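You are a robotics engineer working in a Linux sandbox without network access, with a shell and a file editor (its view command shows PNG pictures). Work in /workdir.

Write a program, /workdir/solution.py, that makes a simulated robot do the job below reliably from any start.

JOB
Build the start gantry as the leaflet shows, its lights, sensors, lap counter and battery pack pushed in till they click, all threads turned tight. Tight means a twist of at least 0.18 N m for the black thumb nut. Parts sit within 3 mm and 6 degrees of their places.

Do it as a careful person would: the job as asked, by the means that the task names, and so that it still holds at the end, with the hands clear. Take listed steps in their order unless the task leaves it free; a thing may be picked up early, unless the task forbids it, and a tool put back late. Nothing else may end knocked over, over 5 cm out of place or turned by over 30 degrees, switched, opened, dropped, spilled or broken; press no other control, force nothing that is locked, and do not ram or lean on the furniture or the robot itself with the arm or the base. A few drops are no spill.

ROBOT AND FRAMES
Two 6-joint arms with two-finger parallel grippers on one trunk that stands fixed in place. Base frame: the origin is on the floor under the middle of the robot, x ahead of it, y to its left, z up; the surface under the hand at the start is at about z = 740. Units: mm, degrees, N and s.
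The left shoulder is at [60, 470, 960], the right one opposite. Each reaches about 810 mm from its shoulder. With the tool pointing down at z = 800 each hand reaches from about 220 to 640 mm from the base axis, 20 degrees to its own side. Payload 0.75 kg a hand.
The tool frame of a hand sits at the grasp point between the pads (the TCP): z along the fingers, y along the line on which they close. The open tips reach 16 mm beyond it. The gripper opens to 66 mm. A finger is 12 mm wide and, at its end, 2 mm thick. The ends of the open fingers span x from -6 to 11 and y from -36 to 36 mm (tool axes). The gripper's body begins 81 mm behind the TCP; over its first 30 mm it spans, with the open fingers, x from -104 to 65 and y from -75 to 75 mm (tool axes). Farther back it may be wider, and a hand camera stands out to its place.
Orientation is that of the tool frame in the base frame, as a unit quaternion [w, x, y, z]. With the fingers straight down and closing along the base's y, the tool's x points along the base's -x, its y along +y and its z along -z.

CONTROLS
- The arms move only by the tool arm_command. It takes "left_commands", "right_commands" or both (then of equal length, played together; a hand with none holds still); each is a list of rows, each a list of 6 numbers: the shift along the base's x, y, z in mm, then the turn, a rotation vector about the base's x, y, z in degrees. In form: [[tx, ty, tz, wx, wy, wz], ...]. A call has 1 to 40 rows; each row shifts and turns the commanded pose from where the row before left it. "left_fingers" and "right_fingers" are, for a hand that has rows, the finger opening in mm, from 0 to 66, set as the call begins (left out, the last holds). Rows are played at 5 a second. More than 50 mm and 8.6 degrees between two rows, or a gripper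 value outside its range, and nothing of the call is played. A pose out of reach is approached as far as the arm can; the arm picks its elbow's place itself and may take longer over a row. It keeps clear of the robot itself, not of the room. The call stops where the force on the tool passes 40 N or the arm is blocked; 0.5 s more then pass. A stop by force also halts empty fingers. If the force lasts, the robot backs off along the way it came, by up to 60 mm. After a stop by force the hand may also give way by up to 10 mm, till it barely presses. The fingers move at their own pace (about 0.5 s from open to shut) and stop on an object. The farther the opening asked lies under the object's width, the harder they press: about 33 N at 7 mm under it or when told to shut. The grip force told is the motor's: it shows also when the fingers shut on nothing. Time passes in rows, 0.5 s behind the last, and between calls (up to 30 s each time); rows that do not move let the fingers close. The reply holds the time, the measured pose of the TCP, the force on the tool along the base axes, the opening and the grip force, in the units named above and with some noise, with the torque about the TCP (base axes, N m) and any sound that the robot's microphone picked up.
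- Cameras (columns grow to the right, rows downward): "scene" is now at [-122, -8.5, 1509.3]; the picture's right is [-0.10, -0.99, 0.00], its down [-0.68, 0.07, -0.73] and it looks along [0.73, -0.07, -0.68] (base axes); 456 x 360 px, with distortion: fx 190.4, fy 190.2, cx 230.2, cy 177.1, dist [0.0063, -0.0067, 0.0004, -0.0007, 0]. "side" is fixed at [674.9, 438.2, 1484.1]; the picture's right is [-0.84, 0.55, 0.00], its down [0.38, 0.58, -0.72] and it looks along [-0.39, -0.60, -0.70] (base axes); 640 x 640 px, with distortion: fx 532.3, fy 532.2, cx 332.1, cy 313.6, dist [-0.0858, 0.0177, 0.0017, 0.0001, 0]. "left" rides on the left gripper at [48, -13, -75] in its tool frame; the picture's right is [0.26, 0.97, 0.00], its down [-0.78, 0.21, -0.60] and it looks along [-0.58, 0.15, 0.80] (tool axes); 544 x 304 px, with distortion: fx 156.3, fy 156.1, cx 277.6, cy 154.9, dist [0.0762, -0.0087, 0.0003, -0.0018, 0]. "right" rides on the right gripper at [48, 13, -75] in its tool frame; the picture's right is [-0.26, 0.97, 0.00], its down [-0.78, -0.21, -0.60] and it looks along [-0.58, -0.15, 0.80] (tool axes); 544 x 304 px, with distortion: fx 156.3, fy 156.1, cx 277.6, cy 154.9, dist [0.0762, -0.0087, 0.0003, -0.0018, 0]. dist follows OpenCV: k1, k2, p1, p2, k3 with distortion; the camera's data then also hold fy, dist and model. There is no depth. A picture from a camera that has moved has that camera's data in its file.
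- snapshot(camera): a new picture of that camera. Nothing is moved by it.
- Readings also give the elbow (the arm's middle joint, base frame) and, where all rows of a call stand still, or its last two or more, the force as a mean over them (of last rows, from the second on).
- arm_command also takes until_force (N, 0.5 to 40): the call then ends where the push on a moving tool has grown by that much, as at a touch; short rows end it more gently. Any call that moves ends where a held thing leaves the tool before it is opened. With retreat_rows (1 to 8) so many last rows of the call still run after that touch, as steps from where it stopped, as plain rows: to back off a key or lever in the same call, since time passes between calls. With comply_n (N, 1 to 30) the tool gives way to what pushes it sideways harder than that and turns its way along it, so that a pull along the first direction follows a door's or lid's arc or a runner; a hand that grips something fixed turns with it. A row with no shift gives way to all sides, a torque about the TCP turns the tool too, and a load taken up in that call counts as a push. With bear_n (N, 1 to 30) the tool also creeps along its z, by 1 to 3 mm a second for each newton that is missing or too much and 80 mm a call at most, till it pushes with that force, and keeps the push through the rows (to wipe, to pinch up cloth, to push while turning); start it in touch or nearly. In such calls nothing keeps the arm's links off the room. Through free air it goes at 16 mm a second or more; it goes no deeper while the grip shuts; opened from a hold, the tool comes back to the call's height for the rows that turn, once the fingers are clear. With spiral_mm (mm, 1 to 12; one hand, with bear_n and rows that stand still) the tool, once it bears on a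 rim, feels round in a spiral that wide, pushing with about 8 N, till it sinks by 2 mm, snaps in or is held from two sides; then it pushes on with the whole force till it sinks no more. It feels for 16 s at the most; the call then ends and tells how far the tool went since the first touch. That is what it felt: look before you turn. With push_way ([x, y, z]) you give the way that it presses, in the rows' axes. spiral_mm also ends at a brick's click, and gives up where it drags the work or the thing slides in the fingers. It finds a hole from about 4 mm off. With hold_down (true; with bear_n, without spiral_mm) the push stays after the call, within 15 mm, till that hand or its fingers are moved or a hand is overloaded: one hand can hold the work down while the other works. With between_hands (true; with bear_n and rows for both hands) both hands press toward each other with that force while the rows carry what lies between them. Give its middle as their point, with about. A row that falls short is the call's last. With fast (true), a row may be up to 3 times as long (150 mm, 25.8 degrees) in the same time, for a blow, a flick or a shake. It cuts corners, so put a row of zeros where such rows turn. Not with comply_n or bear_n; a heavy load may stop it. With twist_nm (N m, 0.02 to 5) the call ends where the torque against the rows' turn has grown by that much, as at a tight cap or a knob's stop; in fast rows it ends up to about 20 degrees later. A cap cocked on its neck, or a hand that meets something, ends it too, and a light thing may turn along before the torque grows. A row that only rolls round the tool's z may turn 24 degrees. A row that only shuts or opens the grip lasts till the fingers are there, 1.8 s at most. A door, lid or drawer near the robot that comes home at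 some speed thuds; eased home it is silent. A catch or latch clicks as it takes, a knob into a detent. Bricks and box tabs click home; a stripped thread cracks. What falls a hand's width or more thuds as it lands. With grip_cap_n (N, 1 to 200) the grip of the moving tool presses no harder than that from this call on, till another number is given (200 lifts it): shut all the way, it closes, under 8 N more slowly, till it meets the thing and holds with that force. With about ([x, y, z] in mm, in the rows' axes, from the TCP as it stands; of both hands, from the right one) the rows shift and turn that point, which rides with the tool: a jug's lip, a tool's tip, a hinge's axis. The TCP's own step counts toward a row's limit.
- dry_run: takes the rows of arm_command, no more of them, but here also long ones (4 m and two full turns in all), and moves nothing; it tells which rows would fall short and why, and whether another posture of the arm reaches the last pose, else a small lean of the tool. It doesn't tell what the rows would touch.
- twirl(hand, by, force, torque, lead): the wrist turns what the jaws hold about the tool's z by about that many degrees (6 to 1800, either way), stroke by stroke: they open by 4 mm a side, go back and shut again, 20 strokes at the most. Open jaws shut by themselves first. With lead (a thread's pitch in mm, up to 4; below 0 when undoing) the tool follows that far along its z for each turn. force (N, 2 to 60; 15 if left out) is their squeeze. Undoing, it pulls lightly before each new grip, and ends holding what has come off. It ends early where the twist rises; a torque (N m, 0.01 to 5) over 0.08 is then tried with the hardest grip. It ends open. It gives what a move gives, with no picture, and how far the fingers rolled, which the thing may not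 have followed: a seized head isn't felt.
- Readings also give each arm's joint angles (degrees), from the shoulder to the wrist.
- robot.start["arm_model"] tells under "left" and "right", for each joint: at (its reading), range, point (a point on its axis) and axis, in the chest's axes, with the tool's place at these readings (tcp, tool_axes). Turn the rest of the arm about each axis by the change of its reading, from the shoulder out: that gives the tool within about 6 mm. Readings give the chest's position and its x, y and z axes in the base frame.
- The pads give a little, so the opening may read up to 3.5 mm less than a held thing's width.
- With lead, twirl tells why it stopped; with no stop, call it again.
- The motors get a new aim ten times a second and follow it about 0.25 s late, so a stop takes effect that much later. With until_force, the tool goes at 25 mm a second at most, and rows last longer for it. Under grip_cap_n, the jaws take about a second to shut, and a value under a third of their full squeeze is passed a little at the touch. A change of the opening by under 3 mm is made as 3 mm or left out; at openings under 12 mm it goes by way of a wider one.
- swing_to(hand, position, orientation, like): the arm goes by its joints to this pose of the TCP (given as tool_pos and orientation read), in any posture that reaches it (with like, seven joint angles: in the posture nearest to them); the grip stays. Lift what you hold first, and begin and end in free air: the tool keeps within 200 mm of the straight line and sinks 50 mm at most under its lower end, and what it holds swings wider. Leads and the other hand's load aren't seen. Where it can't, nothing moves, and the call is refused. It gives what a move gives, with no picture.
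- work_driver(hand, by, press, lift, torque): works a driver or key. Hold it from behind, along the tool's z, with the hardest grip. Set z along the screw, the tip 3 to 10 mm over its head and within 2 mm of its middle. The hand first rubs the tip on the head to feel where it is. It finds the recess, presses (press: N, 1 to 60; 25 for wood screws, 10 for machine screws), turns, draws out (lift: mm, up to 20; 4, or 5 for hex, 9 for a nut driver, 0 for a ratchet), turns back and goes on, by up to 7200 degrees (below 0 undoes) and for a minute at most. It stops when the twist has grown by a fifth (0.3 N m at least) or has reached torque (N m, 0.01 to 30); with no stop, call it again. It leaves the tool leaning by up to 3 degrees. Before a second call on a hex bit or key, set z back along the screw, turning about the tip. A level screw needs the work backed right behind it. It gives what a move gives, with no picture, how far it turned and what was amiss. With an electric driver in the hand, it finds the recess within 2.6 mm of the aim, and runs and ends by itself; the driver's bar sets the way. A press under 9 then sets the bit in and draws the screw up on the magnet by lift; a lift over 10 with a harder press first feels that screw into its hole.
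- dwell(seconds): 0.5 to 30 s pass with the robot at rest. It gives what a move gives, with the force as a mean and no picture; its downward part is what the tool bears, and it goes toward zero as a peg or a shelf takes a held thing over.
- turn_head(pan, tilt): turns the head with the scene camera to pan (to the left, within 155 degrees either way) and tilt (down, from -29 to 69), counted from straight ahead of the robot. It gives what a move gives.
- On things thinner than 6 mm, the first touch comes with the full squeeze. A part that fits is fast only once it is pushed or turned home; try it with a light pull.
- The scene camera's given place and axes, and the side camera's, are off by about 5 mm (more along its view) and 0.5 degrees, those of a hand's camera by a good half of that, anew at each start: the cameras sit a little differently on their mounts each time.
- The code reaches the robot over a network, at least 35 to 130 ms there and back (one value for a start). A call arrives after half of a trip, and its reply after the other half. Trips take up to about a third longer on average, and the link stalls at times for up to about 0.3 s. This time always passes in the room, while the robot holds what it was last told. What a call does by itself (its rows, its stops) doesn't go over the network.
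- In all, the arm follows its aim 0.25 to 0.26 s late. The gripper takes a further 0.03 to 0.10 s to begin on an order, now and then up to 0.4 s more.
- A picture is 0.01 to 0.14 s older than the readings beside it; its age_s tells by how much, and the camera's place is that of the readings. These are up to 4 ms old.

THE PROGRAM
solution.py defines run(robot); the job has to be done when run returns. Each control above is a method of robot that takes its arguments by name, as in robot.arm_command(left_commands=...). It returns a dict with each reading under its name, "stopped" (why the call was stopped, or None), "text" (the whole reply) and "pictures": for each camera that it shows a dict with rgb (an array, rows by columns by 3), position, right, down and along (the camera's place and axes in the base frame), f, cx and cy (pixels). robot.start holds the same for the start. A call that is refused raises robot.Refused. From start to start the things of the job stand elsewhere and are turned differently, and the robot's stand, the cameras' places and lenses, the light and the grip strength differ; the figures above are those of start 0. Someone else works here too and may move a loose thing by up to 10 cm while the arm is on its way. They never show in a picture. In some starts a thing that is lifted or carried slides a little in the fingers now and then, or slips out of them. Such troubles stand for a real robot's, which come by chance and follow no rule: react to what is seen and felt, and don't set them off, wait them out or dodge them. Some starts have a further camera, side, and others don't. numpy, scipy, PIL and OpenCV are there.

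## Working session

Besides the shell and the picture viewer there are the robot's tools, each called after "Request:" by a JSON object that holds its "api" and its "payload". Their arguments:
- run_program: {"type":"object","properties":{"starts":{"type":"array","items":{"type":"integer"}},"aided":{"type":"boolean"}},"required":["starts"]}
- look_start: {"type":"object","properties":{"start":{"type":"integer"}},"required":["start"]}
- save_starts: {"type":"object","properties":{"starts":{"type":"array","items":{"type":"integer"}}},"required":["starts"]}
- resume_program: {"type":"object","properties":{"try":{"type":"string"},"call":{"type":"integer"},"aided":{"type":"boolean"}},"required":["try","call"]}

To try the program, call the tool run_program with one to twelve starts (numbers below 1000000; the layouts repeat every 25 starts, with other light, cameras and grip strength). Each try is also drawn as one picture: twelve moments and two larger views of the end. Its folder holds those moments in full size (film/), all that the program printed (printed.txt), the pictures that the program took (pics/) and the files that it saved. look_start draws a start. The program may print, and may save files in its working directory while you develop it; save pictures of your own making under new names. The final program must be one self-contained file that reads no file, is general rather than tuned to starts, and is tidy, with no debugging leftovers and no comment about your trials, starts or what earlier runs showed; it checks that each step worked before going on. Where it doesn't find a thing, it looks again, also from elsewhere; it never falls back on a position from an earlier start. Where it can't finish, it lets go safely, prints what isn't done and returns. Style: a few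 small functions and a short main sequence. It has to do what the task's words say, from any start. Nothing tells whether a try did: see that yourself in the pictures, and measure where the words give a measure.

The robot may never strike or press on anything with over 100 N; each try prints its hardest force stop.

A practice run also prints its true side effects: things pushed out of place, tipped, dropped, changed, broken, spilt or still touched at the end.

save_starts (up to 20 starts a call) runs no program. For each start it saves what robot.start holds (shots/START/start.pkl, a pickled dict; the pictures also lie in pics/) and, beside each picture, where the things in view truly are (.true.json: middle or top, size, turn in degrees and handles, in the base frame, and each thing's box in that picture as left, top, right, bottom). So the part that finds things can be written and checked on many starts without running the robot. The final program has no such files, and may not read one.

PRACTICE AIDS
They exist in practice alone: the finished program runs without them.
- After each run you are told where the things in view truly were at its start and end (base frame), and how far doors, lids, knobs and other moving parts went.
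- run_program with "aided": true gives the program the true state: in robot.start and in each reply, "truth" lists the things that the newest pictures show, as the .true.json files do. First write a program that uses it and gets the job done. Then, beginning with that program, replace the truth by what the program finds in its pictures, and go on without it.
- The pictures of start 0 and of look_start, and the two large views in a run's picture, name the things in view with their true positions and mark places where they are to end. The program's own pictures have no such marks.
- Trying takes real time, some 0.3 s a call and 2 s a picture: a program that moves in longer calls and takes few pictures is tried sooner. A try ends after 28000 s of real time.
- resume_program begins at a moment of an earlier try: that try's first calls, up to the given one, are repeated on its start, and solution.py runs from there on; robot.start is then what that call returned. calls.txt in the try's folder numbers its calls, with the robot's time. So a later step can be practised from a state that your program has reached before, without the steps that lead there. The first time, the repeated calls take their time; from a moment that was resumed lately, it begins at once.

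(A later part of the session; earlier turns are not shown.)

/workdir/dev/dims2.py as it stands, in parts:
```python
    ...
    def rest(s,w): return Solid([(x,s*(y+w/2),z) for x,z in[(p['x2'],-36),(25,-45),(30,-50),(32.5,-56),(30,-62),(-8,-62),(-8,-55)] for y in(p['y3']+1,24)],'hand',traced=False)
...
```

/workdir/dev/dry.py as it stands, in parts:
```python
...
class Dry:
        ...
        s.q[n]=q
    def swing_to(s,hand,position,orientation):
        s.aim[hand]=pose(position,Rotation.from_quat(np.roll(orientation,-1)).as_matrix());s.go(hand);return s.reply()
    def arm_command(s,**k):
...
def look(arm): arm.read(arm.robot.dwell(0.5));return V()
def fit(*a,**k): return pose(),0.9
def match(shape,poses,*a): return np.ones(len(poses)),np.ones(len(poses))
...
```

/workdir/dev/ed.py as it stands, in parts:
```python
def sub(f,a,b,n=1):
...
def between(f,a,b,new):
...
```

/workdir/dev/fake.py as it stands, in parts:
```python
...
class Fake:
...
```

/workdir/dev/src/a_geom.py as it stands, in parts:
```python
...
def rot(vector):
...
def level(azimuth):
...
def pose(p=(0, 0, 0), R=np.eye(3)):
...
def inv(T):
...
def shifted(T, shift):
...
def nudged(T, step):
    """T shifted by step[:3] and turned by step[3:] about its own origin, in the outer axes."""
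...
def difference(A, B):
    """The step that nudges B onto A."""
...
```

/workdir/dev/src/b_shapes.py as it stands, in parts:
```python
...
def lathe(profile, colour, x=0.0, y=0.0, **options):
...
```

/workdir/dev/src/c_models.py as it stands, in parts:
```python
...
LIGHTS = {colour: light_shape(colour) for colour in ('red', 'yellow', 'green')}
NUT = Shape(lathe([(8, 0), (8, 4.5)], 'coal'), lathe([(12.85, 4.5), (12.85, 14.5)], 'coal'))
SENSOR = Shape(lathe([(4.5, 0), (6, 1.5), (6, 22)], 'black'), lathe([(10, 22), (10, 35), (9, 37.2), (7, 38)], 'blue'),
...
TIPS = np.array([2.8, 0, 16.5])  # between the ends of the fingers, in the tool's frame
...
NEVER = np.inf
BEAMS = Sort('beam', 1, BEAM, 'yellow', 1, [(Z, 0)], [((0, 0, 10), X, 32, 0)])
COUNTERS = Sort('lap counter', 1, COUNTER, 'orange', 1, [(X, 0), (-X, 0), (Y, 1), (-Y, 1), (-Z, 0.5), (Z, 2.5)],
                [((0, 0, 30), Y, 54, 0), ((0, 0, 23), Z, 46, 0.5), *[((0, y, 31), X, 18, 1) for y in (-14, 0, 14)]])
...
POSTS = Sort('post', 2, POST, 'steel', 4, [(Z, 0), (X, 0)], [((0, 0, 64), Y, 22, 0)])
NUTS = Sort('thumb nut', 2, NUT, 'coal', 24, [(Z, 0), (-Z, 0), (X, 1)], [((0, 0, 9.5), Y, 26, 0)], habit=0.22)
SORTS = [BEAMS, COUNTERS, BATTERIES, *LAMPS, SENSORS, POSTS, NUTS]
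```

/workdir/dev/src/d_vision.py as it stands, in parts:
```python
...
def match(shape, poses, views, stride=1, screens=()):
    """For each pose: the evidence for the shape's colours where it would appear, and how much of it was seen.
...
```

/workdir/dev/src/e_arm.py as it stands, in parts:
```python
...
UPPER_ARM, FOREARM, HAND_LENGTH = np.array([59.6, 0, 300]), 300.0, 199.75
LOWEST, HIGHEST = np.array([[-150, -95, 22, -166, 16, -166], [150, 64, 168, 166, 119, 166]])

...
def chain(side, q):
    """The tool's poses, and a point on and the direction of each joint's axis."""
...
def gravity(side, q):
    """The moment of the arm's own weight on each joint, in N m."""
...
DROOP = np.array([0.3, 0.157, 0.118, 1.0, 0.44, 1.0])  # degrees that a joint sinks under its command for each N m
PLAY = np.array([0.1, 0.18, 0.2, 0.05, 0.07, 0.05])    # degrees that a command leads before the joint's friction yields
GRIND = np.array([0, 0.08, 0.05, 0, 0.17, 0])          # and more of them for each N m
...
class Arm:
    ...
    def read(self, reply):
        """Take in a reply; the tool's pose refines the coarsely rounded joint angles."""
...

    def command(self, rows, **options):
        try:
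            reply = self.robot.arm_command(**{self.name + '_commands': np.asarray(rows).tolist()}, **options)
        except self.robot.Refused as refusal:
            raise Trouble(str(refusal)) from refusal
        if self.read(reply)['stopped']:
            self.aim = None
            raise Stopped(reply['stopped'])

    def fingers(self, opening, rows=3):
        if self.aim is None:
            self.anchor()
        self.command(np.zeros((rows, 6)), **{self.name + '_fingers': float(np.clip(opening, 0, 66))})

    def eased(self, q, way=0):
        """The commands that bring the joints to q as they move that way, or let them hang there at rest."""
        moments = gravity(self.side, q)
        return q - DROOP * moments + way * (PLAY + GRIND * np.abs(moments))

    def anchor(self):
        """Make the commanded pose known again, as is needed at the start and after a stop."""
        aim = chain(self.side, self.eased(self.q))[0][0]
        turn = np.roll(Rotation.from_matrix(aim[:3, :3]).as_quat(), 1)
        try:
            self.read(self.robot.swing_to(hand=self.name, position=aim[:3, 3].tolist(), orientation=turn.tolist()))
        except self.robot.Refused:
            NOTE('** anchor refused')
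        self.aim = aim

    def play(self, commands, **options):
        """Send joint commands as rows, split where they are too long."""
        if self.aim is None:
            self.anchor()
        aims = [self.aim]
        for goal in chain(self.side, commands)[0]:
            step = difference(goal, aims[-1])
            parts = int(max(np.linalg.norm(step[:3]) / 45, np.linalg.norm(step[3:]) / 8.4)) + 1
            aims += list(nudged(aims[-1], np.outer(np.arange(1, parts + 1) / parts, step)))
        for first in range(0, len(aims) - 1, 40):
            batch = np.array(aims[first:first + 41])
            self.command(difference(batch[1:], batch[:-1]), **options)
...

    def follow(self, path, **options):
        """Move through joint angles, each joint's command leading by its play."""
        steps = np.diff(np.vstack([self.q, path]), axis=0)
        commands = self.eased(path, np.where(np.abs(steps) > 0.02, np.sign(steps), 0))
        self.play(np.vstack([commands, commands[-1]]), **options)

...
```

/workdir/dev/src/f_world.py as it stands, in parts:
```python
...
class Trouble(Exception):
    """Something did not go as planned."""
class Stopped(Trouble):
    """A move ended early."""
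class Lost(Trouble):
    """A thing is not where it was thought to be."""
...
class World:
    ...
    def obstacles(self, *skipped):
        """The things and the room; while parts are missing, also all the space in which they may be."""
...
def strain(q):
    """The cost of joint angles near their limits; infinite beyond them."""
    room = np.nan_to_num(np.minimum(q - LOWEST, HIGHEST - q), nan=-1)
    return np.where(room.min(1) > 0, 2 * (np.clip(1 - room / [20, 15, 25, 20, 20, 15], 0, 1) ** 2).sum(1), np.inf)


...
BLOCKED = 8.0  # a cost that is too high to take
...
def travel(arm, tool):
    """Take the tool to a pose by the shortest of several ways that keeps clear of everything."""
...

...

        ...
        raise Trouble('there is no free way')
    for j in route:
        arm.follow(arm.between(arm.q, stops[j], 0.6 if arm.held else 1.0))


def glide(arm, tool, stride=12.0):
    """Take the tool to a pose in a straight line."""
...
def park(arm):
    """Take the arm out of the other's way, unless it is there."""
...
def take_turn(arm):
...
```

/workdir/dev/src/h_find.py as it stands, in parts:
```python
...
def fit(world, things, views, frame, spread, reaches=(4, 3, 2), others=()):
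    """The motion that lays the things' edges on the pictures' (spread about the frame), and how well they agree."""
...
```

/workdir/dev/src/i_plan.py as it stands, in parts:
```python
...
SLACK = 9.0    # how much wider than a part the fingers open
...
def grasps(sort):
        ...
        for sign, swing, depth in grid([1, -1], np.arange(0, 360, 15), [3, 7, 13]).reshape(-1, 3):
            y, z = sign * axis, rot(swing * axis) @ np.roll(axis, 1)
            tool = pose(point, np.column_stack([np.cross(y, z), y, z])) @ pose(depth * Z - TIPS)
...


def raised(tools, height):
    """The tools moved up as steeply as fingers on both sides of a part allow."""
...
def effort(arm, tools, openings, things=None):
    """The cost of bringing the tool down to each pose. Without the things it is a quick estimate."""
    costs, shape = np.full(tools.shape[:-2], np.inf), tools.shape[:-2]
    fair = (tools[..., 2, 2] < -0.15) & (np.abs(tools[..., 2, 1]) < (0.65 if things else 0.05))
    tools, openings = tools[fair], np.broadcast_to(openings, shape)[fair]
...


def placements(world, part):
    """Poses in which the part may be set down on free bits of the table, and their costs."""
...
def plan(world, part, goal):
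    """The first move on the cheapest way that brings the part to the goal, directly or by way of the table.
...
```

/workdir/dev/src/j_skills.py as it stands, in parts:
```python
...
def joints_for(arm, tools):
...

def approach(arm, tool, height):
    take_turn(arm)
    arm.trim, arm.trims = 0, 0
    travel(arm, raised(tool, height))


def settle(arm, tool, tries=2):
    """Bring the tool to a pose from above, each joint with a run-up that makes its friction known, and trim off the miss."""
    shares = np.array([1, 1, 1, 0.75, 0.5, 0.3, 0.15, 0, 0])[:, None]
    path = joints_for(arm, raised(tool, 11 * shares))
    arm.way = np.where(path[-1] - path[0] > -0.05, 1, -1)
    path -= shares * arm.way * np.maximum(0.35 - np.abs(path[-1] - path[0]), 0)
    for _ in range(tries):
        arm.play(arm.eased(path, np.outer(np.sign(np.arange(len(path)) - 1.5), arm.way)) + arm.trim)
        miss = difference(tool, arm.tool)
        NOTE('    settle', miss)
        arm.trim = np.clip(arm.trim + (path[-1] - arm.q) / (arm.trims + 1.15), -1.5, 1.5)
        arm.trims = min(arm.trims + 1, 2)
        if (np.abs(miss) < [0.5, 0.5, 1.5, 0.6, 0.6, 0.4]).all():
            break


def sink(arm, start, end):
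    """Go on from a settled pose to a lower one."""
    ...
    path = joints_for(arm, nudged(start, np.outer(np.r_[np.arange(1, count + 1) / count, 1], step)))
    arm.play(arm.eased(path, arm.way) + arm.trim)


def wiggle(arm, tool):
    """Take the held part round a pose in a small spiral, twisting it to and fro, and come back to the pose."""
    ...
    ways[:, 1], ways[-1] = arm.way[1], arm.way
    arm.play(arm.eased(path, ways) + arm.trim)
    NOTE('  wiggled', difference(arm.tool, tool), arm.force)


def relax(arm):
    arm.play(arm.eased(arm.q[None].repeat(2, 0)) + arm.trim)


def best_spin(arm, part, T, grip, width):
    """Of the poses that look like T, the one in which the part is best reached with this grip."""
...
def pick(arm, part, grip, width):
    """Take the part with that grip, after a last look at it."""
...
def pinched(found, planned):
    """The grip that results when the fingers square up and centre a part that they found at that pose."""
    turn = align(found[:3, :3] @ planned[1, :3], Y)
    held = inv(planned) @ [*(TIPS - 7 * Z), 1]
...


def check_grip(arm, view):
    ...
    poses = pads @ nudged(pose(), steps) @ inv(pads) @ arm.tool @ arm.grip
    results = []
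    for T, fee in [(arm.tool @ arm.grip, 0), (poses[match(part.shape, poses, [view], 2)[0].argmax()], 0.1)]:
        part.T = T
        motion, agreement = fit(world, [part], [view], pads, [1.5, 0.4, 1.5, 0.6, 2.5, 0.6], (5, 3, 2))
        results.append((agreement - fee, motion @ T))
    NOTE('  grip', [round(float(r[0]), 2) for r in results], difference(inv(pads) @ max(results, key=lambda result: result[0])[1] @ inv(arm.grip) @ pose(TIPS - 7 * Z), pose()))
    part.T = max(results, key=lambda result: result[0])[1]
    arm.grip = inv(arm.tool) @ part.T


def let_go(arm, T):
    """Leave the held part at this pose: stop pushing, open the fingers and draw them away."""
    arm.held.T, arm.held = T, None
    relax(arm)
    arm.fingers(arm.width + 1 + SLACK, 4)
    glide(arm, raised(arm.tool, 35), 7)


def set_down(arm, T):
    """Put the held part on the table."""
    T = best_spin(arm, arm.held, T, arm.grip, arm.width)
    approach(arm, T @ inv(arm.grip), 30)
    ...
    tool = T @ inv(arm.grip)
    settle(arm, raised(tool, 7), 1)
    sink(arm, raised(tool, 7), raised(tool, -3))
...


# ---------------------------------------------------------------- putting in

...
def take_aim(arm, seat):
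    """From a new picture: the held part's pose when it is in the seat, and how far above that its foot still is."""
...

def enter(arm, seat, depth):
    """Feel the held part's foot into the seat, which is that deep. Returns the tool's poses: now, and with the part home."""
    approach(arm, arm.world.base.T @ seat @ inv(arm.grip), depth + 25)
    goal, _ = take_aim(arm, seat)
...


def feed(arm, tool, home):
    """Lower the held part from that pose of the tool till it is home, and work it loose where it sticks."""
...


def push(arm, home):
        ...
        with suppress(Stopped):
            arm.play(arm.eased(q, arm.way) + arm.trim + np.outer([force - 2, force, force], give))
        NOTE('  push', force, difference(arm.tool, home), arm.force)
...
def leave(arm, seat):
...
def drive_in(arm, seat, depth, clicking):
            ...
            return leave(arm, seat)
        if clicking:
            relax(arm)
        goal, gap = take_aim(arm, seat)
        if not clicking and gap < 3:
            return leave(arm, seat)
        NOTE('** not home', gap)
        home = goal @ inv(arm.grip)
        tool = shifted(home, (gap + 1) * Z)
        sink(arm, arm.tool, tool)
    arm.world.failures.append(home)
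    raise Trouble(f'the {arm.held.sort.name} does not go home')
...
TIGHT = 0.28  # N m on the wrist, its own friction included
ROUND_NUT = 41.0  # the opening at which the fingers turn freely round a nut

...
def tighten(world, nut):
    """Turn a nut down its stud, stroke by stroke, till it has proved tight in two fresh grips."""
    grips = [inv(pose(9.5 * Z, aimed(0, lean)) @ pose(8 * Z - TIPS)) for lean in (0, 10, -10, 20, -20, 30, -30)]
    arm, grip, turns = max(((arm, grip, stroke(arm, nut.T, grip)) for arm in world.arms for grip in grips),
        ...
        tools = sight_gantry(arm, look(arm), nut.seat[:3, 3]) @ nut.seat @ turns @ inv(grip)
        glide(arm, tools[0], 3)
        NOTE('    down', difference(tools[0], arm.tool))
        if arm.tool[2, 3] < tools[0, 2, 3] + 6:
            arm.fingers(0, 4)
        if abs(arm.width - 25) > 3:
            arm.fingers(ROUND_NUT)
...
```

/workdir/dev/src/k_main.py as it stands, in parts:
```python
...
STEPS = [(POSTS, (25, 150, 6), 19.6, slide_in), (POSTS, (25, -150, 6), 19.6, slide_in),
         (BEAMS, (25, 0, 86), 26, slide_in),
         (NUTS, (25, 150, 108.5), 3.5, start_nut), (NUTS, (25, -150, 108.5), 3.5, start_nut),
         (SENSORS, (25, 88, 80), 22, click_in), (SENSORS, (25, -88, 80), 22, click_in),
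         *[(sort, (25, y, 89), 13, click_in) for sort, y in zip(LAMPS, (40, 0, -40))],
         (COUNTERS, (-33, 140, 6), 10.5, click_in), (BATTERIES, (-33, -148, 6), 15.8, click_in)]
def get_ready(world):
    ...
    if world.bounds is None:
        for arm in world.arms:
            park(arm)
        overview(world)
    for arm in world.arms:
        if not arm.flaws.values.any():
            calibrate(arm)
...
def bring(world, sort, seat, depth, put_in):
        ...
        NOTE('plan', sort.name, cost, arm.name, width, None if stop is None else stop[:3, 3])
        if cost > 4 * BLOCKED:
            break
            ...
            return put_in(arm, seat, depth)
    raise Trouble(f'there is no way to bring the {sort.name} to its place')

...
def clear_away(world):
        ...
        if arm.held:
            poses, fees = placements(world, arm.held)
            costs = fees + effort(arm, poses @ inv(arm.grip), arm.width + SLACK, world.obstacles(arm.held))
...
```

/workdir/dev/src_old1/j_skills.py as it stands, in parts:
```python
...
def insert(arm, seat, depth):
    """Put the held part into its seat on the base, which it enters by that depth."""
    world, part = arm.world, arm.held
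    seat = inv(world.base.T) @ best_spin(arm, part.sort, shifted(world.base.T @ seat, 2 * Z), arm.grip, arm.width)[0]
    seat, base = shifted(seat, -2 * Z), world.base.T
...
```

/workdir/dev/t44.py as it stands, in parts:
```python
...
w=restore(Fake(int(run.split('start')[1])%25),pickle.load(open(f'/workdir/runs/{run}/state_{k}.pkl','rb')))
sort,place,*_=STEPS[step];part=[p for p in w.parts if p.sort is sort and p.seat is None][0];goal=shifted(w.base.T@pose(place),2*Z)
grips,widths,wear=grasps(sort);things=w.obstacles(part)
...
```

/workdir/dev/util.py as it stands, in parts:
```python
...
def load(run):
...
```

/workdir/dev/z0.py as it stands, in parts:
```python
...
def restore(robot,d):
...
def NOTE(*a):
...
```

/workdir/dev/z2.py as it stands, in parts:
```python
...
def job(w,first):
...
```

```bash
cd /workdir/dev; cp -r src src_old4; cat ed.py; cat > e4.py <<'E'
from ed import *
A,F,I,J,K,C='e_arm','f_world','i_plan','j_skills','k_main','c_models'
sub(A,"[[-150, -95, 22, -166, 16, -166]","[[-150, -95, 28, -166, 16, -166]")
sub(F,"room / [20, 15, 25, 20, 20, 15]","room / [20, 15, 19, 20, 20, 15]")
between(A,"    def command(self","    def follow(",'''    def command(self, rows, **options):
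        try:
            reply = self.robot.arm_command(**{self.name + '_commands': np.asarray(rows).tolist()}, **options)
        except self.robot.Refused as refusal:
            raise Trouble(str(refusal)) from refusal
        if self.read(reply)['stopped'] or 'out of reach' in reply['text']:
            self.aim = None
            raise Stopped(reply['stopped'] or f'the {self.name} arm falls short')

    def fingers(self, opening, rows=3):
        if self.aim is None:
            self.relax()
        self.command(np.zeros((rows, 6)), **{self.name + '_fingers': float(np.clip(opening, 0, 66))})

    def eased(self, q, way=0):
        """The commands that bring the joints to q as they move that way, or let them hang there at rest."""
        moments = gravity(self.side, q)
        return q - DROOP * moments + way * (PLAY + GRIND * np.abs(moments)) + self.trim

    def relax(self):
        """Stop pushing and hang where the arm is. This makes the commanded pose known, too."""
        aim, self.aim = chain(self.side, self.eased(self.q))[0][0], chain(self.side, self.q)[0][0]
        turn = np.roll(Rotation.from_matrix(aim[:3, :3]).as_quat(), 1)
        with suppress(self.robot.Refused):
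            reply = self.robot.swing_to(hand=self.name, position=aim[:3, 3].tolist(), orientation=turn.tolist(),
                                        like=np.insert(self.q, 2, 0).tolist())
            if not self.read(reply)['stopped']:
                self.aim = aim
        if self.aim is not aim: NOTE('** relax failed')

    def play(self, commands, **options):
        """Send joint commands as rows, split where they are too long, and see that the arm keeps up."""
        if self.aim is None:
            self.relax()
        aims = [self.aim]
        for goal in chain(self.side, commands)[0]:
            step = difference(goal, aims[-1])
            parts = int(max(np.linalg.norm(step[:3]) / 45, np.linalg.norm(step[3:]) / 8.4)) + 1
            aims += list(nudged(aims[-1], np.outer(np.arange(1, parts + 1) / parts, step)))
        for first in range(0, len(aims) - 1, 40):
            batch = np.array(aims[first:first + 41])
            self.command(difference(batch[1:], batch[:-1]), **options)
            self.aim = batch[-1]
            lag = difference(chain(self.side, self.eased(self.q))[0][0], self.aim)
            if np.linalg.norm(lag * [1, 1, 1, 4, 4, 4]) > 36 + 2.5 * max(self.force[2], 0):
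                self.aim = None
                raise Stopped(f'the {self.name} arm is held back')

''')
sub(F,"    for j in route:\n        arm.follow","    arm.trim, arm.trims = 0, 0\n    for j in route:\n        arm.follow")
between(J,"def approach(","def sink(",'''def approach(arm, tool, height):
    take_turn(arm)
    travel(arm, raised(tool, height))
    arm.relax()


def settle(arm, tool, leeway=1):
    """Bring the tool to a pose from above, each joint with a run-up that makes its friction known, and trim off the miss."""
    shares = np.array([1, 1, 1, 0.75, 0.5, 0.3, 0.15, 0, 0])[:, None]
    path = joints_for(arm, raised(tool, 11 * shares))
    arm.way = np.where(path[-1] - path[0] > -0.05, 1, -1)
    path -= shares * arm.way * np.maximum(0.35 - np.abs(path[-1] - path[0]), 0)
    for attempt in (1, 2, 3):
        arm.play(arm.eased(path, np.outer(np.sign(np.arange(len(path)) - 1.5), arm.way)))
        miss = difference(tool, arm.tool)
        NOTE('    settle', miss)
        trim = arm.trim + (path[-1] - arm.q) / (arm.trims + 1.15)
        arm.trim, arm.trims = trim / max(np.abs(trim).max() / 2, 1), min(arm.trims + 1, 2)
        if (np.abs(miss) / [0.5, 0.5, 1.5, 0.6, 0.6, 0.4]).max() < attempt * leeway:
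            break


''')
sub(J,"arm.play(arm.eased(path, arm.way) + arm.trim)","arm.play(arm.eased(path, arm.way))")
sub(J,"arm.play(arm.eased(path, ways) + arm.trim)","arm.play(arm.eased(path, ways))")
sub(J,"def relax(arm):\n    arm.play(arm.eased(arm.q[None].repeat(2, 0)) + arm.trim)\n\n\n","")
sub(J,"arm.play(arm.eased(q, arm.way) + arm.trim + np.outer","arm.play(arm.eased(q, arm.way) + np.outer")
s=open('src/j_skills.py').read().replace('relax(arm)','arm.relax()');open('src/j_skills.py','w').write(s)
between(J,"    results = []\n    for T, fee","def let_go(",'''    results = []
    for T, fee in [(arm.tool @ arm.grip, 0), (poses[match(part.shape, poses, [view], 2)[0].argmax()], 0.1)]:
        part.T = T
        motion, agreement = fit(world, [part], [view], pads, [1.5, 0.4, 1.5, 0.6, 2.5, 0.6], (5, 3, 2))
        results.append((agreement - fee, motion @ T))
    NOTE('  grip', [round(float(r[0]), 2) for r in results], difference(inv(pads) @ max(results, key=lambda result: result[0])[1] @ inv(arm.grip) @ pose(TIPS - 7 * Z), pose()))
    part.quality, part.T = max(results, key=lambda result: result[0])
    arm.grip = inv(arm.tool) @ part.T


def shift_grip(arm):
    """Take the held part, which stands in its seat, a little higher up."""
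    part, T, tool = arm.held, arm.tool @ arm.grip, raised(arm.tool, 3)
    part.T, arm.held = T, None
    arm.fingers(arm.width + 1 + SLACK, 4)
    settle(arm, tool)
    arm.fingers(0, 5)
    arm.held, arm.grip = part, inv(arm.tool) @ T


''')
between(J,"    settle(arm, raised(tool, 7), 1)","# ---------------------------------------------------------------- putting in",'''    settle(arm, raised(tool, 7), 4)
    sink(arm, raised(tool, 7), raised(tool, -3))
    NOTE('  down', difference(arm.tool, tool))
    if arm.tool[2, 3] > tool[2, 3] + 10:
        arm.world.failures.append(tool)
        raise Trouble(f'the {arm.held.sort.name} does not get down to the table')
    let_go(arm, T)


def put_aside(arm):
    """Put the held part on the handiest free bit of the table."""
    poses, fees = placements(arm.world, arm.held)
    tools = poses[:, None] @ arm.held.sort.spins @ inv(arm.grip)
    set_down(arm, poses[np.argmin(fees + effort(arm, tools, arm.width + SLACK, arm.world.obstacles(arm.held)).min(1))])


''')
between(J,"def enter(","def feed(",'''def feel_depth(arm, seat, depth):
    """How far the held nut is from where pictures show it: felt by resting it on the stud, beside its bore."""
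    above = shifted(arm.world.base.T @ seat, (depth + 5) * Z + 5 * arm.tool[:3, 1]) @ inv(arm.grip)
    settle(arm, above, 2)
    sink(arm, above, shifted(above, -13 * Z))
    _, gap = take_aim(arm, seat)
    sight = arm.held.middle - (arm.tool @ arm.flaws.mount)[:3, 3]
    NOTE('  depth', depth - gap)
    return sight / sight[2] * np.clip(depth - gap, -4, 4)


def enter(arm, seat, depth):
    """Feel the held part's foot into the seat, which is that deep. Returns the tool's poses: now, and with the part home."""
    part = arm.held
    approach(arm, arm.world.base.T @ seat @ inv(arm.grip), depth + 25)
    goal, _ = take_aim(arm, seat)
    if part.quality < 0.42 - 0.08 * part.losses:
        put_aside(arm)
        raise Lost(part)
    error = feel_depth(arm, seat, depth) if part.sort is NUTS else 0 * Z
    for offset in [0 * X, 0 * X, *[1.5 * level(azimuth) for azimuth in (0, 180, 90, 270)]]:
        settle(arm, shifted(goal, (depth + 4) * Z + offset - error) @ inv(arm.grip), 1.5)
        goal, _ = take_aim(arm, seat)
        above = shifted(goal, (depth + 4) * Z + offset - error) @ inv(arm.grip)
        if np.abs(difference(above, arm.tool)[[0, 1, 5]] / [1, 1, 0.5]).max() > 0.6:
            settle(arm, above)
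        probe = shifted(above, -10.5 * Z)
        sink(arm, above, probe)
        NOTE('  probe', difference(arm.tool, probe), arm.force)
        if arm.tool[2, 3] - probe[2, 3] > 2.5 or part.sort is BEAMS:
            wiggle(arm, probe)
        goal, gap = take_aim(arm, seat)
        if gap + error[2] < depth - 2:
            return probe, shifted(goal, -error) @ inv(arm.grip)
    arm.world.failures.append(goal @ inv(arm.grip))
    raise Trouble(f'the {part.sort.name} does not go in')


''')
sub(J,'''        if clicking:
            arm.relax()
        goal, gap = take_aim(arm, seat)
        if not clicking and gap < 3:
            return leave(arm, seat)
        NOTE('** not home', gap)
        home = goal @ inv(arm.grip)
''','''        if clicking:
            arm.relax()
        goal, gap = take_aim(arm, seat)
        if not clicking and gap < 3:
            return leave(arm, seat)
        NOTE('** not home', gap)
        if clicking and gap < 4.5 and attempt == 1:
            shift_grip(arm)
        home = goal @ inv(arm.grip)
''')
sub(J,"ROUND_NUT = 41.0","ROUND_NUT = 48.0")
sub(J,'''        glide(arm, tools[0], 3)
        NOTE('    down', difference(tools[0], arm.tool))
        if arm.tool[2, 3] < tools[0, 2, 3] + 6:
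            arm.fingers(0, 4)
''','''        settle(arm, tools[0], 3)
        arm.fingers(0, 4)
''')
sub(J,"for lean in (0, 10, -10, 20, -20, 30, -30)]","for lean in (0, 10, -10, 20, -20, 30, -30, 40, -40)]")
sub(I,"(0.65 if things else 0.05)","(0.65 if things else 0.14)")
sub(K,"shifted(world.base.T @ seat, 2 * Z)","world.base.T @ seat")
between(K,"        if cost > 4 * BLOCKED:","    raise Trouble(f'there is no way",'''        carriers = [arm for arm in world.arms if arm.held]
        if cost > 4 * BLOCKED and not carriers:
            break
        if cost > 4 * BLOCKED:
            put_aside(carriers[0])
        elif not carriers:
            pick(arm, parts[best], grip, width)
        elif stop is not None:
            set_down(arm, stop)
        else:
            return put_in(arm, seat, depth)
''')
between(K,"            poses, fees = placements(world, arm.held)","    for arm in world.arms:\n        park(arm)\n\n\ndef persist","            put_aside(arm)\n")
sub(C,"lathe([(12.85, 4.5), (12.85, 14.5)], 'coal')","lathe([(12.7, 4.5), (12.7, 14.5)], 'coal')")
sub(C,"[(Z, 0), (-Z, 0), (X, 1)], [((0, 0, 9.5), Y, 26, 0)], habit=0.22)","[(Z, 0), (-Z, 0), (X, 1), (rot(44 * Y) @ Z, NEVER)], [((0, 0, 9.5), Y, 26, 0)],\n            habit=0.22)")
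E
python e4.py; grep -n 'anchor\|relax' src/*.py
```

```text
def sub(f,a,b,n=1):
    s=open('/workdir/dev/src/'+f).read();assert s.count(a)>=1,(f,a);open('/workdir/dev/src/'+f,'w').write(s.replace(a,b) if n==0 else s.replace(a,b,n))
def between(f,a,b,new):
    s=open('/workdir/dev/src/'+f).read();i=s.index(a);j=s.index(b,i+1) if b else len(s);open('/workdir/dev/src/'+f,'w').write(s[:i]+new+s[j:])
src/e_arm.py:124:            self.anchor()
src/e_arm.py:132:    def anchor(self):
src/e_arm.py:139:            NOTE('** anchor refused')
src/e_arm.py:145:            self.anchor()
src/j_skills.py:55:def relax(arm):
src/j_skills.py:126:    relax(arm)
src/j_skills.py:253:            relax(arm)
src/j_skills.py:330:            relax(arm)Traceback (most recent call last):
  File "/workdir/dev/e4.py", line 3, in <module>
    sub(A,"[[-150, -95, 22, -166, 16, -166]","[[-150, -95, 28, -166, 16, -166]")
    ~~~^^^^^^^^^^^^^^^^^^^^^^^^^^^^^^^^^^^^^^^^^^^^^^^^^^^^^^^^^^^^^^^^^^^^^^^^^
  File "/workdir/dev/ed.py", line 2, in sub
    s=open('/workdir/dev/src/'+f).read();assert s.count(a)>=1,(f,a);open('/workdir/dev/src/'+f,'w').write(s.replace(a,b) if n==0 else s.replace(a,b,n))
      ~~~~^^^^^^^^^^^^^^^^^^^^^^^
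FileNotFoundError: [Errno 2] No such file or directory: '/workdir/dev/src/e_arm'
```

```bash
cd /workdir/dev; sed -i "s/^A,F,I,J,K,C=.*/A,F,I,J,K,C=[x+'.py' for x in('e_arm','f_world','i_plan','j_skills','k_main','c_models')]/" e4.py; python e4.py; grep -n 'anchor\|relax' src/*.py; sed -i 's/def swing_to(s,hand,position,orientation):/def swing_to(s,hand,position,orientation,like=None):/; s/^def fit(\*a,\*\*k): return pose(),0.9/def fit(*a,**k): return pose(),0.9\ndef feel_depth(*a): return 0*Z/' dry.py; sed -i 's/shifted(w.base.T@pose(place),2\*Z)/w.base.T@pose(place)/' t44.py; sed -i 's/Arm.eased(type(.a.,(),dict(side=\(s\|side\)))/Arm.eased(type("a",(),dict(side=\1,trim=0))/' t53.py t56.py; (timeout 560 python dry.py 024_start144 024_start139 > /tmp/d1.txt 2>&1 &) ; timeout 560 python dry.py 024_start145 107 2>&1 | cut -c1-400; cat /tmp/d1.txt | cut -c1-400
```

```text
src/e_arm.py:124:            self.relax()
src/e_arm.py:132:    def relax(self):
src/e_arm.py:141:        if self.aim is not aim: NOTE('** relax failed')
src/e_arm.py:146:            self.relax()
src/j_skills.py:15:    arm.relax()
src/j_skills.py:132:    arm.relax()
src/j_skills.py:285:            arm.relax()
src/j_skills.py:364:            arm.relax()
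p 0.8 None; pick post left lean 30.2; p 0.5 None; 
p 3.9 [378, 14, 740]; pick post left lean 29.9; p 3.6 [378, 14, 740]; p 0.3 None; pick post right lean 15.0; p 0.2 None; 
p 1.1 None; pick beam right lean 15.0; p 0.2 None; 
p 1.5 None; pick thumb nut left lean 30.0; p 0.3 None;   first stroke 7; tighten left 20.0 13; 
p 5.7 [294, 2, 740]; pick thumb nut left lean 15.0; p 3.5 [294, 2, 740]; p 1.2 None; pick thumb nut right lean 0.0; p 0.3 None;   first stroke 38; tighten right 0.0 38; 
p 3.6 None; pick lane sensor right lean 29.8; p 1.4 None; 
p 7.5 None; pick lane sensor right lean 26.2; p 2.4 None; 
p 5.3 None; pick red light right lean 24.4; p 1.9 None; 
p 11.6 [316, 2, 753]; pick yellow light right lean 13.5; p 7.0 [316, 2, 753]; p 3.1 None; pick yellow light right lean 19.0; p 1.9 None; 
p 4.1 None; pick green light right lean 18.9; p 1.9 None; 
p 12.6 [376, 8, 767]; pick lap counter right lean 30.3; p 10.3 [376, 8, 767]; p 3.7 None; pick lap counter left lean 45.0; p 0.6 None; 
p 4.0 None; pick battery pack right lean 44.8; p 0.9 None; 
024_start145 t 1586 calls 667 cpu 87
p 0.3 None; pick post left lean 15.1; p 0.2 None; 
p 3.6 [284, -14, 740]; pick post left lean 15.0; p 3.5 [284, -14, 740]; p 0.3 None; pick post right lean 15.0; p 0.2 None; 
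p 30.8 None; !! touch in travel 30.4 [ 71.  44.  71.   0.  65. -15.] [(array([385., -79., 740.]), np.float64(30.4)), (array([ 326., -355.,  740.]), np.float64(30.4))]
pick beam right lean 0.4; p 0.3 None; 
p 1.2 None; pick thumb nut left lean 0.1; p 0.3 None;   first stroke 38; tighten left 0.0 38; 
p 5.1 None; pick thumb nut right lean 30.0; p 0.3 None;   first stroke 23; tighten right 0.0 38; 
p 4.4 None; pick lane sensor right lean 14.9; p 2.6 None; 
p 8.5 [246, 12, 750]; pick lane sensor right lean 0.0; p 7.6 [246, 12, 750]; p 3.6 None; pick lane sensor right lean 30.0; p 1.3 None; 
p 10.5 None; pick red light right lean 24.2; p 3.5 None; 
p 8.8 [245, -95, 753]; pick yellow light right lean 30.2; p 7.1 [245, -95, 753]; p 3.1 None; pick yellow light right lean 34.0; p 1.2 None; 
p 9.1 [245, -95, 753]; pick green light right lean 30.2; p 6.8 [245, -95, 753]; p 3.1 None; pick green light right lean 34.0; p 1.2 None; 
p 15.9 [244, -18, 749]; pick lap counter right lean 15.2; p 13.3 [244, -18, 749]; p 10.2 [452, 262, 740]; pick lap counter left lean 45.0; p 6.6 [272, 130, 740]; p 0.5 None; pick lap counter left lean 0.0; p 0.3 None; 
p 9.3 [452, -326, 740]; pick battery pack right lean 30.0; p 7.2 [452, -326, 740]; !! touch in travel 1.4 [-21.  13. 139.  62.  36.  35.] [(array([0., 0., 0.]), np.float64(1.4))]
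p 0.6 None; pick battery pack right lean 0.0; p 0.3 None; 
107 t 1498 calls 611 cpu 121
p 0.7 None; pick post left lean 30.6; p 0.4 None; 
p 4.4 [320, 66, 740]; pick post left lean 30.8; p 3.6 [320, 66, 740]; p 0.3 None; pick post right lean 15.0; p 0.1 None; 
p 8.6 [320, -174, 740]; pick beam right lean 0.1; p 6.0 [320, -174, 740]; p 2.3 None; pick beam right lean 30.0; p 1.2 None; 
p 1.7 None; pick thumb nut left lean 30.2; p 0.3 None;   first stroke 6; tighten left 20.0 11; 
p 5.7 [320, 42, 740]; pick thumb nut left lean 15.0; p 3.4 [320, 42, 740]; p 1.2 None; pick thumb nut right lean 15.0; p 0.1 None;   first stroke 14; tighten right 0.0 38; 
p 4.8 None; pick lane sensor right lean 33.3; p 1.6 None; 
p 4.2 None; pick lane sensor right lean 14.9; p 2.4 None; 
p 7.7 [305, -99, 753]; pick red light right lean 11.0; p 6.9 [305, -99, 753]; p 3.1 None; pick red light right lean 19.0; p 1.9 None; 
p 6.2 None; pick yellow light right lean 17.4; p 3.4 None; 
p 8.5 [305, -99, 753]; pick green light right lean 3.8; p 7.0 [305, -99, 753]; p 3.1 None; pick green light right lean 34.0; p 1.2 None; 
p 12.5 [343, -6, 767]; pick lap counter right lean 29.4; p 10.2 [343, -6, 767]; p 3.4 None; pick lap counter left lean 45.0; p 0.6 None; 
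p 4.1 None; pick battery pack right lean 30.1; p 2.5 None; 
024_start144 t 1678 calls 736 cpu 88
p 0.4 None; pick post left lean 14.4; p 0.2 None; 
p 5.7 [285, 8, 740]; pick post left lean 30.3; p 4.6 [285, 8, 740]; p 0.3 None; pick post right lean 15.0; p 0.2 None; 
p 1.3 None; pick beam right lean 15.2; p 0.2 None; 
p 1.0 None; pick thumb nut left lean 14.9; p 0.2 None;   first stroke 8; tighten left 10.0 18; 
p 5.7 [297, -4, 740]; pick thumb nut left lean 0.1; p 4.3 [297, -4, 740]; p 1.2 None; pick thumb nut right lean 0.0; p 0.3 None;   first stroke 38; tighten right 0.0 38; 
p 3.7 None; pick lane sensor right lean 29.9; p 1.5 None; 
p 5.3 None; pick lane sensor right lean 33.2; p 1.3 None; 
p 8.8 [282, -19, 753]; pick red light right lean 10.9; p 7.1 [282, -19, 753]; p 3.1 None; pick red light left lean 34.0; p 1.2 None; 
p 3.1 None; pick yellow light right lean 18.6; p 1.9 None; 
p 5.0 None; pick green light right lean 19.4; p 3.5 None; 
p 11.2 [297, -112, 740]; pick lap counter right lean 30.5; p 9.5 [297, -112, 740]; p 1.4 None; pick lap counter left lean 15.0; p 0.2 None; 
p 8.9 [280, -95, 749]; pick battery pack right lean 0.5; p 7.5 [280, -95, 749]; p 4.2 None; pick battery pack right lean 45.0; p 1.0 None; 
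024_start139 t 1517 calls 626 cpu 85
```

```bash
cd /workdir/dev; cat > e4.py <<'E'
from ed import *
A,F,I,J,K,C=[x+'.py' for x in('e_arm','f_world','i_plan','j_skills','k_main','c_models')]
sub(C,"[(Z, 0)], [((0, 0, 10), X, 32, 0)])","[(Z, 0)],\n             [((0, y, 10), rot(tilt * Y) @ X, 32, abs(y) / 25 + abs(tilt) / 8) for y in (-20, 0, 20) for tilt in (-12, 0, 12)])")
sub(I,"rot(swing * axis) @ np.roll(axis, 1)","rot(swing * axis) @ np.cross(axis, np.roll(axis.round(), 1))")
sub(J,"found[:3, :3] @ planned[1, :3], Y)","found[:3, :3] @ planned[1, :3].round(), Y)")
E
python e4.py; cat z3.py build.sh; grep CHECKPOINT /workdir/runs/024_start1{39,41,45}/notes.txt; python - <<'E'
exec(open("fake.py").read())
import time
w=restore(Fake(7),pickle.load(open('/workdir/runs/019_start107/state_found.pkl','rb')));w.room=w.room[:3]
part=[p for p in w.parts if p.sort is BEAMS][0]
for p in w.parts:
    if p.sort is POSTS: p.T=shifted(p.T,500*Y)
t=time.time();r=plan(w,part,w.base.T@pose((25,0,86)));print(r[0],r[1].name,(part.T@inv(r[2])).round(2),time.time()-t,part.T.round(2),w.arms[1].flaws.foot)
E
```

```text
def main(robot):
    w=World(robot);a=w.arms[1];out={}
    def rec(k): out.setdefault(k,[]).append((robot.t,a.q.copy()))
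    for lean in (0,60):
        tool=pose([440,-200,930],aimed(35,lean,20));q=a.flaws.joints(tool)[0]
        a.follow(a.between(a.q,q));out['q',lean]=q
        a.play(a.eased(q[None]))
        for i in range(14): a.command(np.zeros((1,6)));rec(('z1',lean))
        for i in range(3): a.read(robot.dwell(seconds=2));rec(('dw',lean))
        for i in range(8): a.command(np.zeros((10,6)));rec(('z10',lean))
        for i in range(8):
            settle(a,tool,1);rec(('settle',lean))
        for i in range(8):
            band=PLAY+GRIND*np.abs(gravity(a.side,q[None]))[0]
            amp=np.repeat([2,-1.6,1.25,-0.95,0.7,-0.45,0.2,0],2)
            a.play(a.eased(q[None])+np.outer(amp,band+0.15));rec(('degauss',lean))
        for i in range(8):
            path=a.flaws.joints(raised(tool,np.outer([1.3,1.3,1.3,0.6,0],[9])));way=np.sign(path[-1]-path[0])
            a.play(a.eased(path,np.outer([-1,-1,-1,1,1],way)));rec(('quick',lean))
    pickle.dump(out,open('out.pkl','wb'))
#!/bin/bash
# build.sh [experiment files...]
cd /workdir/dev; cat src/[a-k]_*.py "$@" > ../solution.py; python -m py_compile ../solution.py
/workdir/runs/024_start139/notes.txt:CHECKPOINT 0 call 101 t 189.20 cpu 58
/workdir/runs/024_start139/notes.txt:CHECKPOINT 1 call 133 t 275.40 cpu 63
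/workdir/runs/024_start139/notes.txt:CHECKPOINT 2 call 189 t 394.30 cpu 71
/workdir/runs/024_start139/notes.txt:CHECKPOINT 3 call 235 t 480.10 cpu 79
/workdir/runs/024_start139/notes.txt:CHECKPOINT 4 call 451 t 937.90 cpu 97
/workdir/runs/024_start139/notes.txt:CHECKPOINT 5 call 598 t 1320.50 cpu 119
/workdir/runs/024_start141/notes.txt:CHECKPOINT 0 call 101 t 219.60 cpu 55
/workdir/runs/024_start141/notes.txt:CHECKPOINT 1 call 134 t 288.70 cpu 61
/workdir/runs/024_start141/notes.txt:CHECKPOINT 2 call 192 t 416.40 cpu 69
/workdir/runs/024_start141/notes.txt:CHECKPOINT 3 call 229 t 485.60 cpu 74
/workdir/runs/024_start141/notes.txt:CHECKPOINT 4 call 382 t 838.10 cpu 87
/workdir/runs/024_start145/notes.txt:CHECKPOINT 0 call 105 t 218.30 cpu 66
/workdir/runs/024_start145/notes.txt:CHECKPOINT 1 call 139 t 292.40 cpu 72
/workdir/runs/024_start145/notes.txt:CHECKPOINT 2 call 197 t 401.00 cpu 80
/workdir/runs/024_start145/notes.txt:CHECKPOINT 3 call 232 t 461.50 cpu 86
4.6546028477905494 right [[ -0.09  -0.97  -0.21 230.36]
 [ -1.     0.09   0.02  10.41]
 [  0.     0.22  -0.98 763.62]
 [  0.     0.     0.     1.  ]] 0.9601759910583496 [[  1.     0.09   0.01 227.13]
 [ -0.09   1.     0.     7.87]
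 [ -0.01  -0.     1.   740.44]
 [  0.     0.     0.     1.  ]] [  0.8  -14.26  -1.4 ]
```

```bash
cd /workdir/dev; cat > res.sh <<'E'
#!/bin/bash
# res.sh RUN K [last] : builds a program that goes on from checkpoint K
cat > /tmp/zr.py <<F
def main(robot):
    w=restore(robot,pickle.load(open('/workdir/runs/$1/state_$2.pkl','rb')))
    del STEPS[${3:-12}:]
    job(w,$2)
F
./build.sh z0.py z2.py /tmp/zr.py; grep "CHECKPOINT $2 " /workdir/runs/$1/notes.txt
E
chmod +x res.sh; ./res.sh 024_start145 3 6
```

```text
CHECKPOINT 3 call 232 t 461.50 cpu 86
```

Request:
{"api": "resume_program", "payload": {"try": "024_start145", "call": 232, "aided": true}}

```text
start 145: the program ran to its end; ended at 1398 s after 414 calls; force stops 0; side effects: none; picture: runs/025_start145/film.png
truly, at the start (base frame, mm): gantry beam middle [327.0, -112.0, 748.0], turned -78.0 degrees; gantry post middle [469.0, 125.0, 793.0], turned -100.0 degrees; gantry post middle [540.0, 101.0, 793.0], turned -108.0 degrees; black thumb nut middle [560.0, 268.0, 747.0], turned 87.0 degrees; black thumb nut middle [438.0, 173.0, 747.0], turned 139.0 degrees; lane sensor middle [389.0, -513.0, 750.0], turned -95.0 degrees; lane sensor middle [461.0, -436.0, 754.0], turned 102.0 degrees; red start light middle [506.0, -499.0, 752.0], turned -77.0 degrees; yellow start light middle [460.0, -307.0, 752.0], turned 115.0 degrees; green start light middle [534.0, -357.0, 752.0], turned -89.0 degrees; lap counter middle [308.0, -361.0, 749.0], turned 69.0 degrees; battery pack middle [536.0, -406.0, 749.0], turned -39.0 degrees; start line base middle [485.0, -115.0, 753.0], turned -90.0 degrees; leaflet middle [685.0, -328.0, 873.0], turned -90.0 degrees
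truly, at the end (base frame, mm): gantry beam middle [510.0, -116.0, 834.0], turned -90.0 degrees; gantry post middle [510.0, 35.0, 799.0], turned -2.0 degrees; gantry post middle [510.0, -265.0, 799.0], turned 178.0 degrees; black thumb nut middle [510.0, 35.0, 849.0], turned -45.0 degrees; black thumb nut middle [510.0, -265.0, 849.0], turned -166.0 degrees; lane sensor middle [510.0, -28.0, 839.0], turned -164.0 degrees; lane sensor middle [461.0, -436.0, 754.0], turned 102.0 degrees; red start light middle [506.0, -499.0, 752.0], turned -77.0 degrees; yellow start light middle [460.0, -307.0, 752.0], turned 115.0 degrees; green start light middle [534.0, -357.0, 752.0], turned -89.0 degrees; lap counter middle [308.0, -361.0, 749.0], turned 69.0 degrees; battery pack middle [536.0, -406.0, 749.0], turned -39.0 degrees
truly, parts that move: pedal bin lid turns from 0 (shut) to 94 (open) degrees: -0 at the start, -0 to -0 on the way, -0 at the end
```

```bash
cd /workdir/dev; grep -v 'gantry\|then\| # ' /workdir/runs/025_start145/notes.txt | cut -c1-130 | awk 'NR<75 || /depth|\*\*|CHECK|push|snap|stopped|tighten/' | head -150; grep -B1 swing /workdir/runs/025_start145/calls.txt | tail -12
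```

```text
plan thumb nut 1.53 left 26 None
pick thumb nut left lean 29.99 0.85 1.32 [-0.3, -0.4, -0.1, 0.0, -0.0, 1.9]
    settle [2.3, -1.5, 2.8, -0.1, -0.4, 0.1]
    settle [-1.4, 1.0, -1.5, -0.0, 0.5, -0.0]
    settle [-0.1, 1.0, -1.3, -0.0, 0.1, -0.1]
  miss [0.8, 0.7, -0.6, -0.1, -0.2, 0.2]
  miss [1.2, 0.7, 0.2, -0.0, -0.2, 0.2]
  width 24.40 26
plan thumb nut 0.28 left 25.40 None
  grip [0.58, 0.47] [-0.2, 0.2, 0.3, 0.0, -0.1, -0.0]
  aim [-0.3, 1.5, 26.6] 26.67 [0.1, 0.7, 0.2] [3.4, -1.9, 0.3]
    settle [-0.5, -1.0, -0.0, 0.2, -0.1, -0.2]
    settle [1.1, 0.1, -0.0, -0.2, -0.1, -0.0]
  grip [0.64, 0.33] [0.1, -0.0, -0.2, 0.0, 0.1, -0.1]
  aim [-3.9, -4.7, 2.7] 2.84 [-1.1, -0.8, 0.2] [1.2, 0.0, 9.4]
  depth 0.66
    settle [1.0, -0.1, 1.0, -0.4, -0.3, 0.0]
    settle [0.4, -0.0, -1.2, 0.0, -0.0, 0.1]
  grip [0.65, 0.45] [-0.0, 0.0, 0.1, 0.0, 0.1, -0.1]
  aim [-0.3, 0.4, 7.6] 7.65 [-0.2, 0.1, 0.0] [1.0, -0.1, 2.6]
  probe [-0.1, -0.1, 2.8, -0.4, -0.0, 0.1] [1.8, -0.4, 6.0]
  wiggled [1.6, -1.5, 2.8, -0.5, -0.5, 0.2] [5.5, -2.7, 8.5]
  grip [0.72, 0.56] [0.1, -0.0, -0.1, 0.0, 0.0, -0.1]
  aim [0.5, -1.2, -1.1] -0.94 [-0.8, -0.7, 0.4] [5.1, -2.6, 7.2]
  first stroke 7
  turned 0.11 24.40 [-13.0, 8.0, 1.5] [-0.8, -2.2, 3.2, -0.3, 0.2, 0.1]
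tighten left 20.00 13
  left 0.86 [0.3, -0.7, 1.4, 0.0, 0.5, -0.3]
    settle [0.5, -0.6, 1.1, -0.3, -0.0, -0.0]
  turned 0.01 24.60 [-12.7, 9.4, -1.7] [0.7, -0.2, -1.2, 0.0, 0.0, 0.1]
    settle [-0.6, 0.1, -1.7, 0.3, -0.1, -0.1]
  turned 0.02 24.80 [-11.5, 7.9, -1.5] [-0.4, -1.2, 1.1, -0.1, -0.5, 0.1]
    settle [0.3, -0.8, 2.8, -0.3, -0.4, 0.0]
  turned 0.01 24.60 [-12.1, 9.1, -3.1] [1.4, 0.6, -0.7, 0.1, -0.3, 0.5]
    settle [-0.4, 0.4, -1.9, 0.1, 0.1, -0.2]
  turned 0.03 24.60 [-12.3, 9.4, -2.1] [0.6, -0.3, -0.7, 0.0, -0.1, 0.4]
    settle [-0.8, -0.1, -2.0, 0.3, 0.2, 0.2]
  turned 0.01 24.60 [-10.8, 8.4, -1.5] [1.2, 0.6, -1.2, 0.1, -0.0, 0.6]
    settle [-0.1, -1.1, 1.9, -0.4, -0.3, -0.2]
  turned -0.00 24.40 [-8.1, 7.6, -1.4] [1.0, 0.5, -0.2, 0.1, -0.2, 0.7]
    settle [-1.3, -0.1, -0.5, 0.0, 0.2, 0.1]
  turned 0.03 24.40 [-11.6, 8.0, -2.8] [0.5, -0.3, 0.0, -0.0, -0.1, 0.5]
    settle [0.2, -1.1, 1.5, -0.2, -0.4, -0.1]
  turned -0.01 24.40 [-7.9, 6.1, -1.6] [1.0, 0.7, 0.2, 0.0, -0.3, 0.6]
    settle [0.3, 0.3, -0.0, -0.2, 0.2, 0.1]
  turned 0.03 24.40 [-8.4, 7.0, -2.1] [0.6, -0.3, -0.5, -0.1, -0.2, 0.7]
    settle [-0.8, 0.9, -2.2, 0.5, 0.1, -0.1]
  turned 0.05 24.40 [-12.6, 10.4, -2.3] [0.2, 0.2, -0.1, 0.1, -0.1, 0.7]
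    settle [-2.4, -1.2, -2.0, 0.1, 0.1, 0.0]
    settle [-0.4, -0.8, 2.5, -0.0, 0.0, 0.1]
  turned 0.04 24.40 [-12.5, 8.9, -2.2] [1.0, 0.4, 0.2, -0.0, 0.0, 0.6]
    settle [-0.0, 0.4, -2.1, -0.0, -0.1, -0.2]
  turned 0.02 24.40 [-13.0, 10.1, -3.3] [0.5, -0.6, 0.4, 0.0, -0.0, 0.6]
    settle [-1.0, 1.0, -2.9, 0.2, 0.2, -0.2]
  turned -0.00 24.40 [-12.3, 8.5, -1.5] [-0.5, -1.3, 1.6, -0.1, -0.2, 0.4]
    settle [-0.3, -0.2, -2.6, -0.0, 0.0, -0.1]
  turned 0.01 24.40 [-10.9, 7.5, -1.7] [0.3, -0.5, 0.1, -0.1, -0.2, 0.8]
    settle [-0.8, -1.1, 0.5, 0.1, -0.1, 0.1]
  turned -0.02 24.40 [-13.5, 9.3, -2.7] [1.0, 0.9, -0.3, 0.2, -0.1, 0.8]
    settle [-0.4, -1.4, 1.1, -0.4, -0.3, 0.0]
  turned -0.03 24.40 [-13.3, 9.7, -1.7] [1.3, -0.2, 0.1, 0.0, -0.4, 0.7]
    settle [-1.6, 0.4, -2.4, 0.4, 0.3, -0.0]
    settle [-1.8, -0.1, -1.3, 0.1, 0.3, -0.1]
  turned 0.00 24.40 [-12.2, 9.3, -1.5] [1.4, -0.1, -0.1, -0.0, -0.0, 0.9]
    settle [-1.2, 0.2, 0.1, -0.1, 0.0, -0.0]
  turned -0.03 24.40 [-8.8, 7.1, -0.6] [1.1, 0.1, -1.0, 0.2, 0.1, 0.7]
    settle [-0.7, -0.4, -1.7, 0.2, 0.1, -0.0]
  turned -0.01 24.40 [-12.1, 8.1, -2.6] [1.3, -0.0, -1.3, 0.1, 0.1, 0.5]
    settle [-0.9, -0.8, -1.3, -0.0, 0.1, 0.1]
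  turned 0.02 24.40 [-11.9, 7.9, -0.6] [1.3, -0.4, 0.4, 0.0, 0.2, 0.7]
    settle [-0.9, -0.6, -1.2, -0.1, -0.1, 0.0]
  turned -0.01 24.60 [-11.5, 9.2, -2.0] [1.0, 0.9, -1.0, 0.3, -0.0, 1.0]
    settle [0.3, -0.5, 0.9, 0.0, -0.0, -0.1]
  turned -0.00 24.40 [-12.1, 8.1, -2.2] [1.4, 1.1, -1.9, 0.2, 0.2, 0.7]
CHECKPOINT 4 call 249 t 961.00 cpu 22
  depth 0.96
tighten right 0.00 38
CHECKPOINT 5 call 378 t 1312.90 cpu 41
  push 6 [0.0, -0.3, 0.5, -0.4, -0.5, -0.0] [-0.1, -1.4, 11.5]
      || heard: snap
  push 11 [0.0, -0.4, -0.5, -0.4, -0.5, 0.1] [3.6, 3.0, 16.4]
CHECKPOINT 6 call 413 t 1389.60 cpu 49
--
607 1308.7 s arm_command
608 1309.5 s swing_to
--
614 1330.2 s arm_command
615 1330.9 s swing_to
--
626 1363.2 s arm_command
627 1364.0 s swing_to
--
642 1385.5 s arm_command
643 1386.3 s swing_to
```

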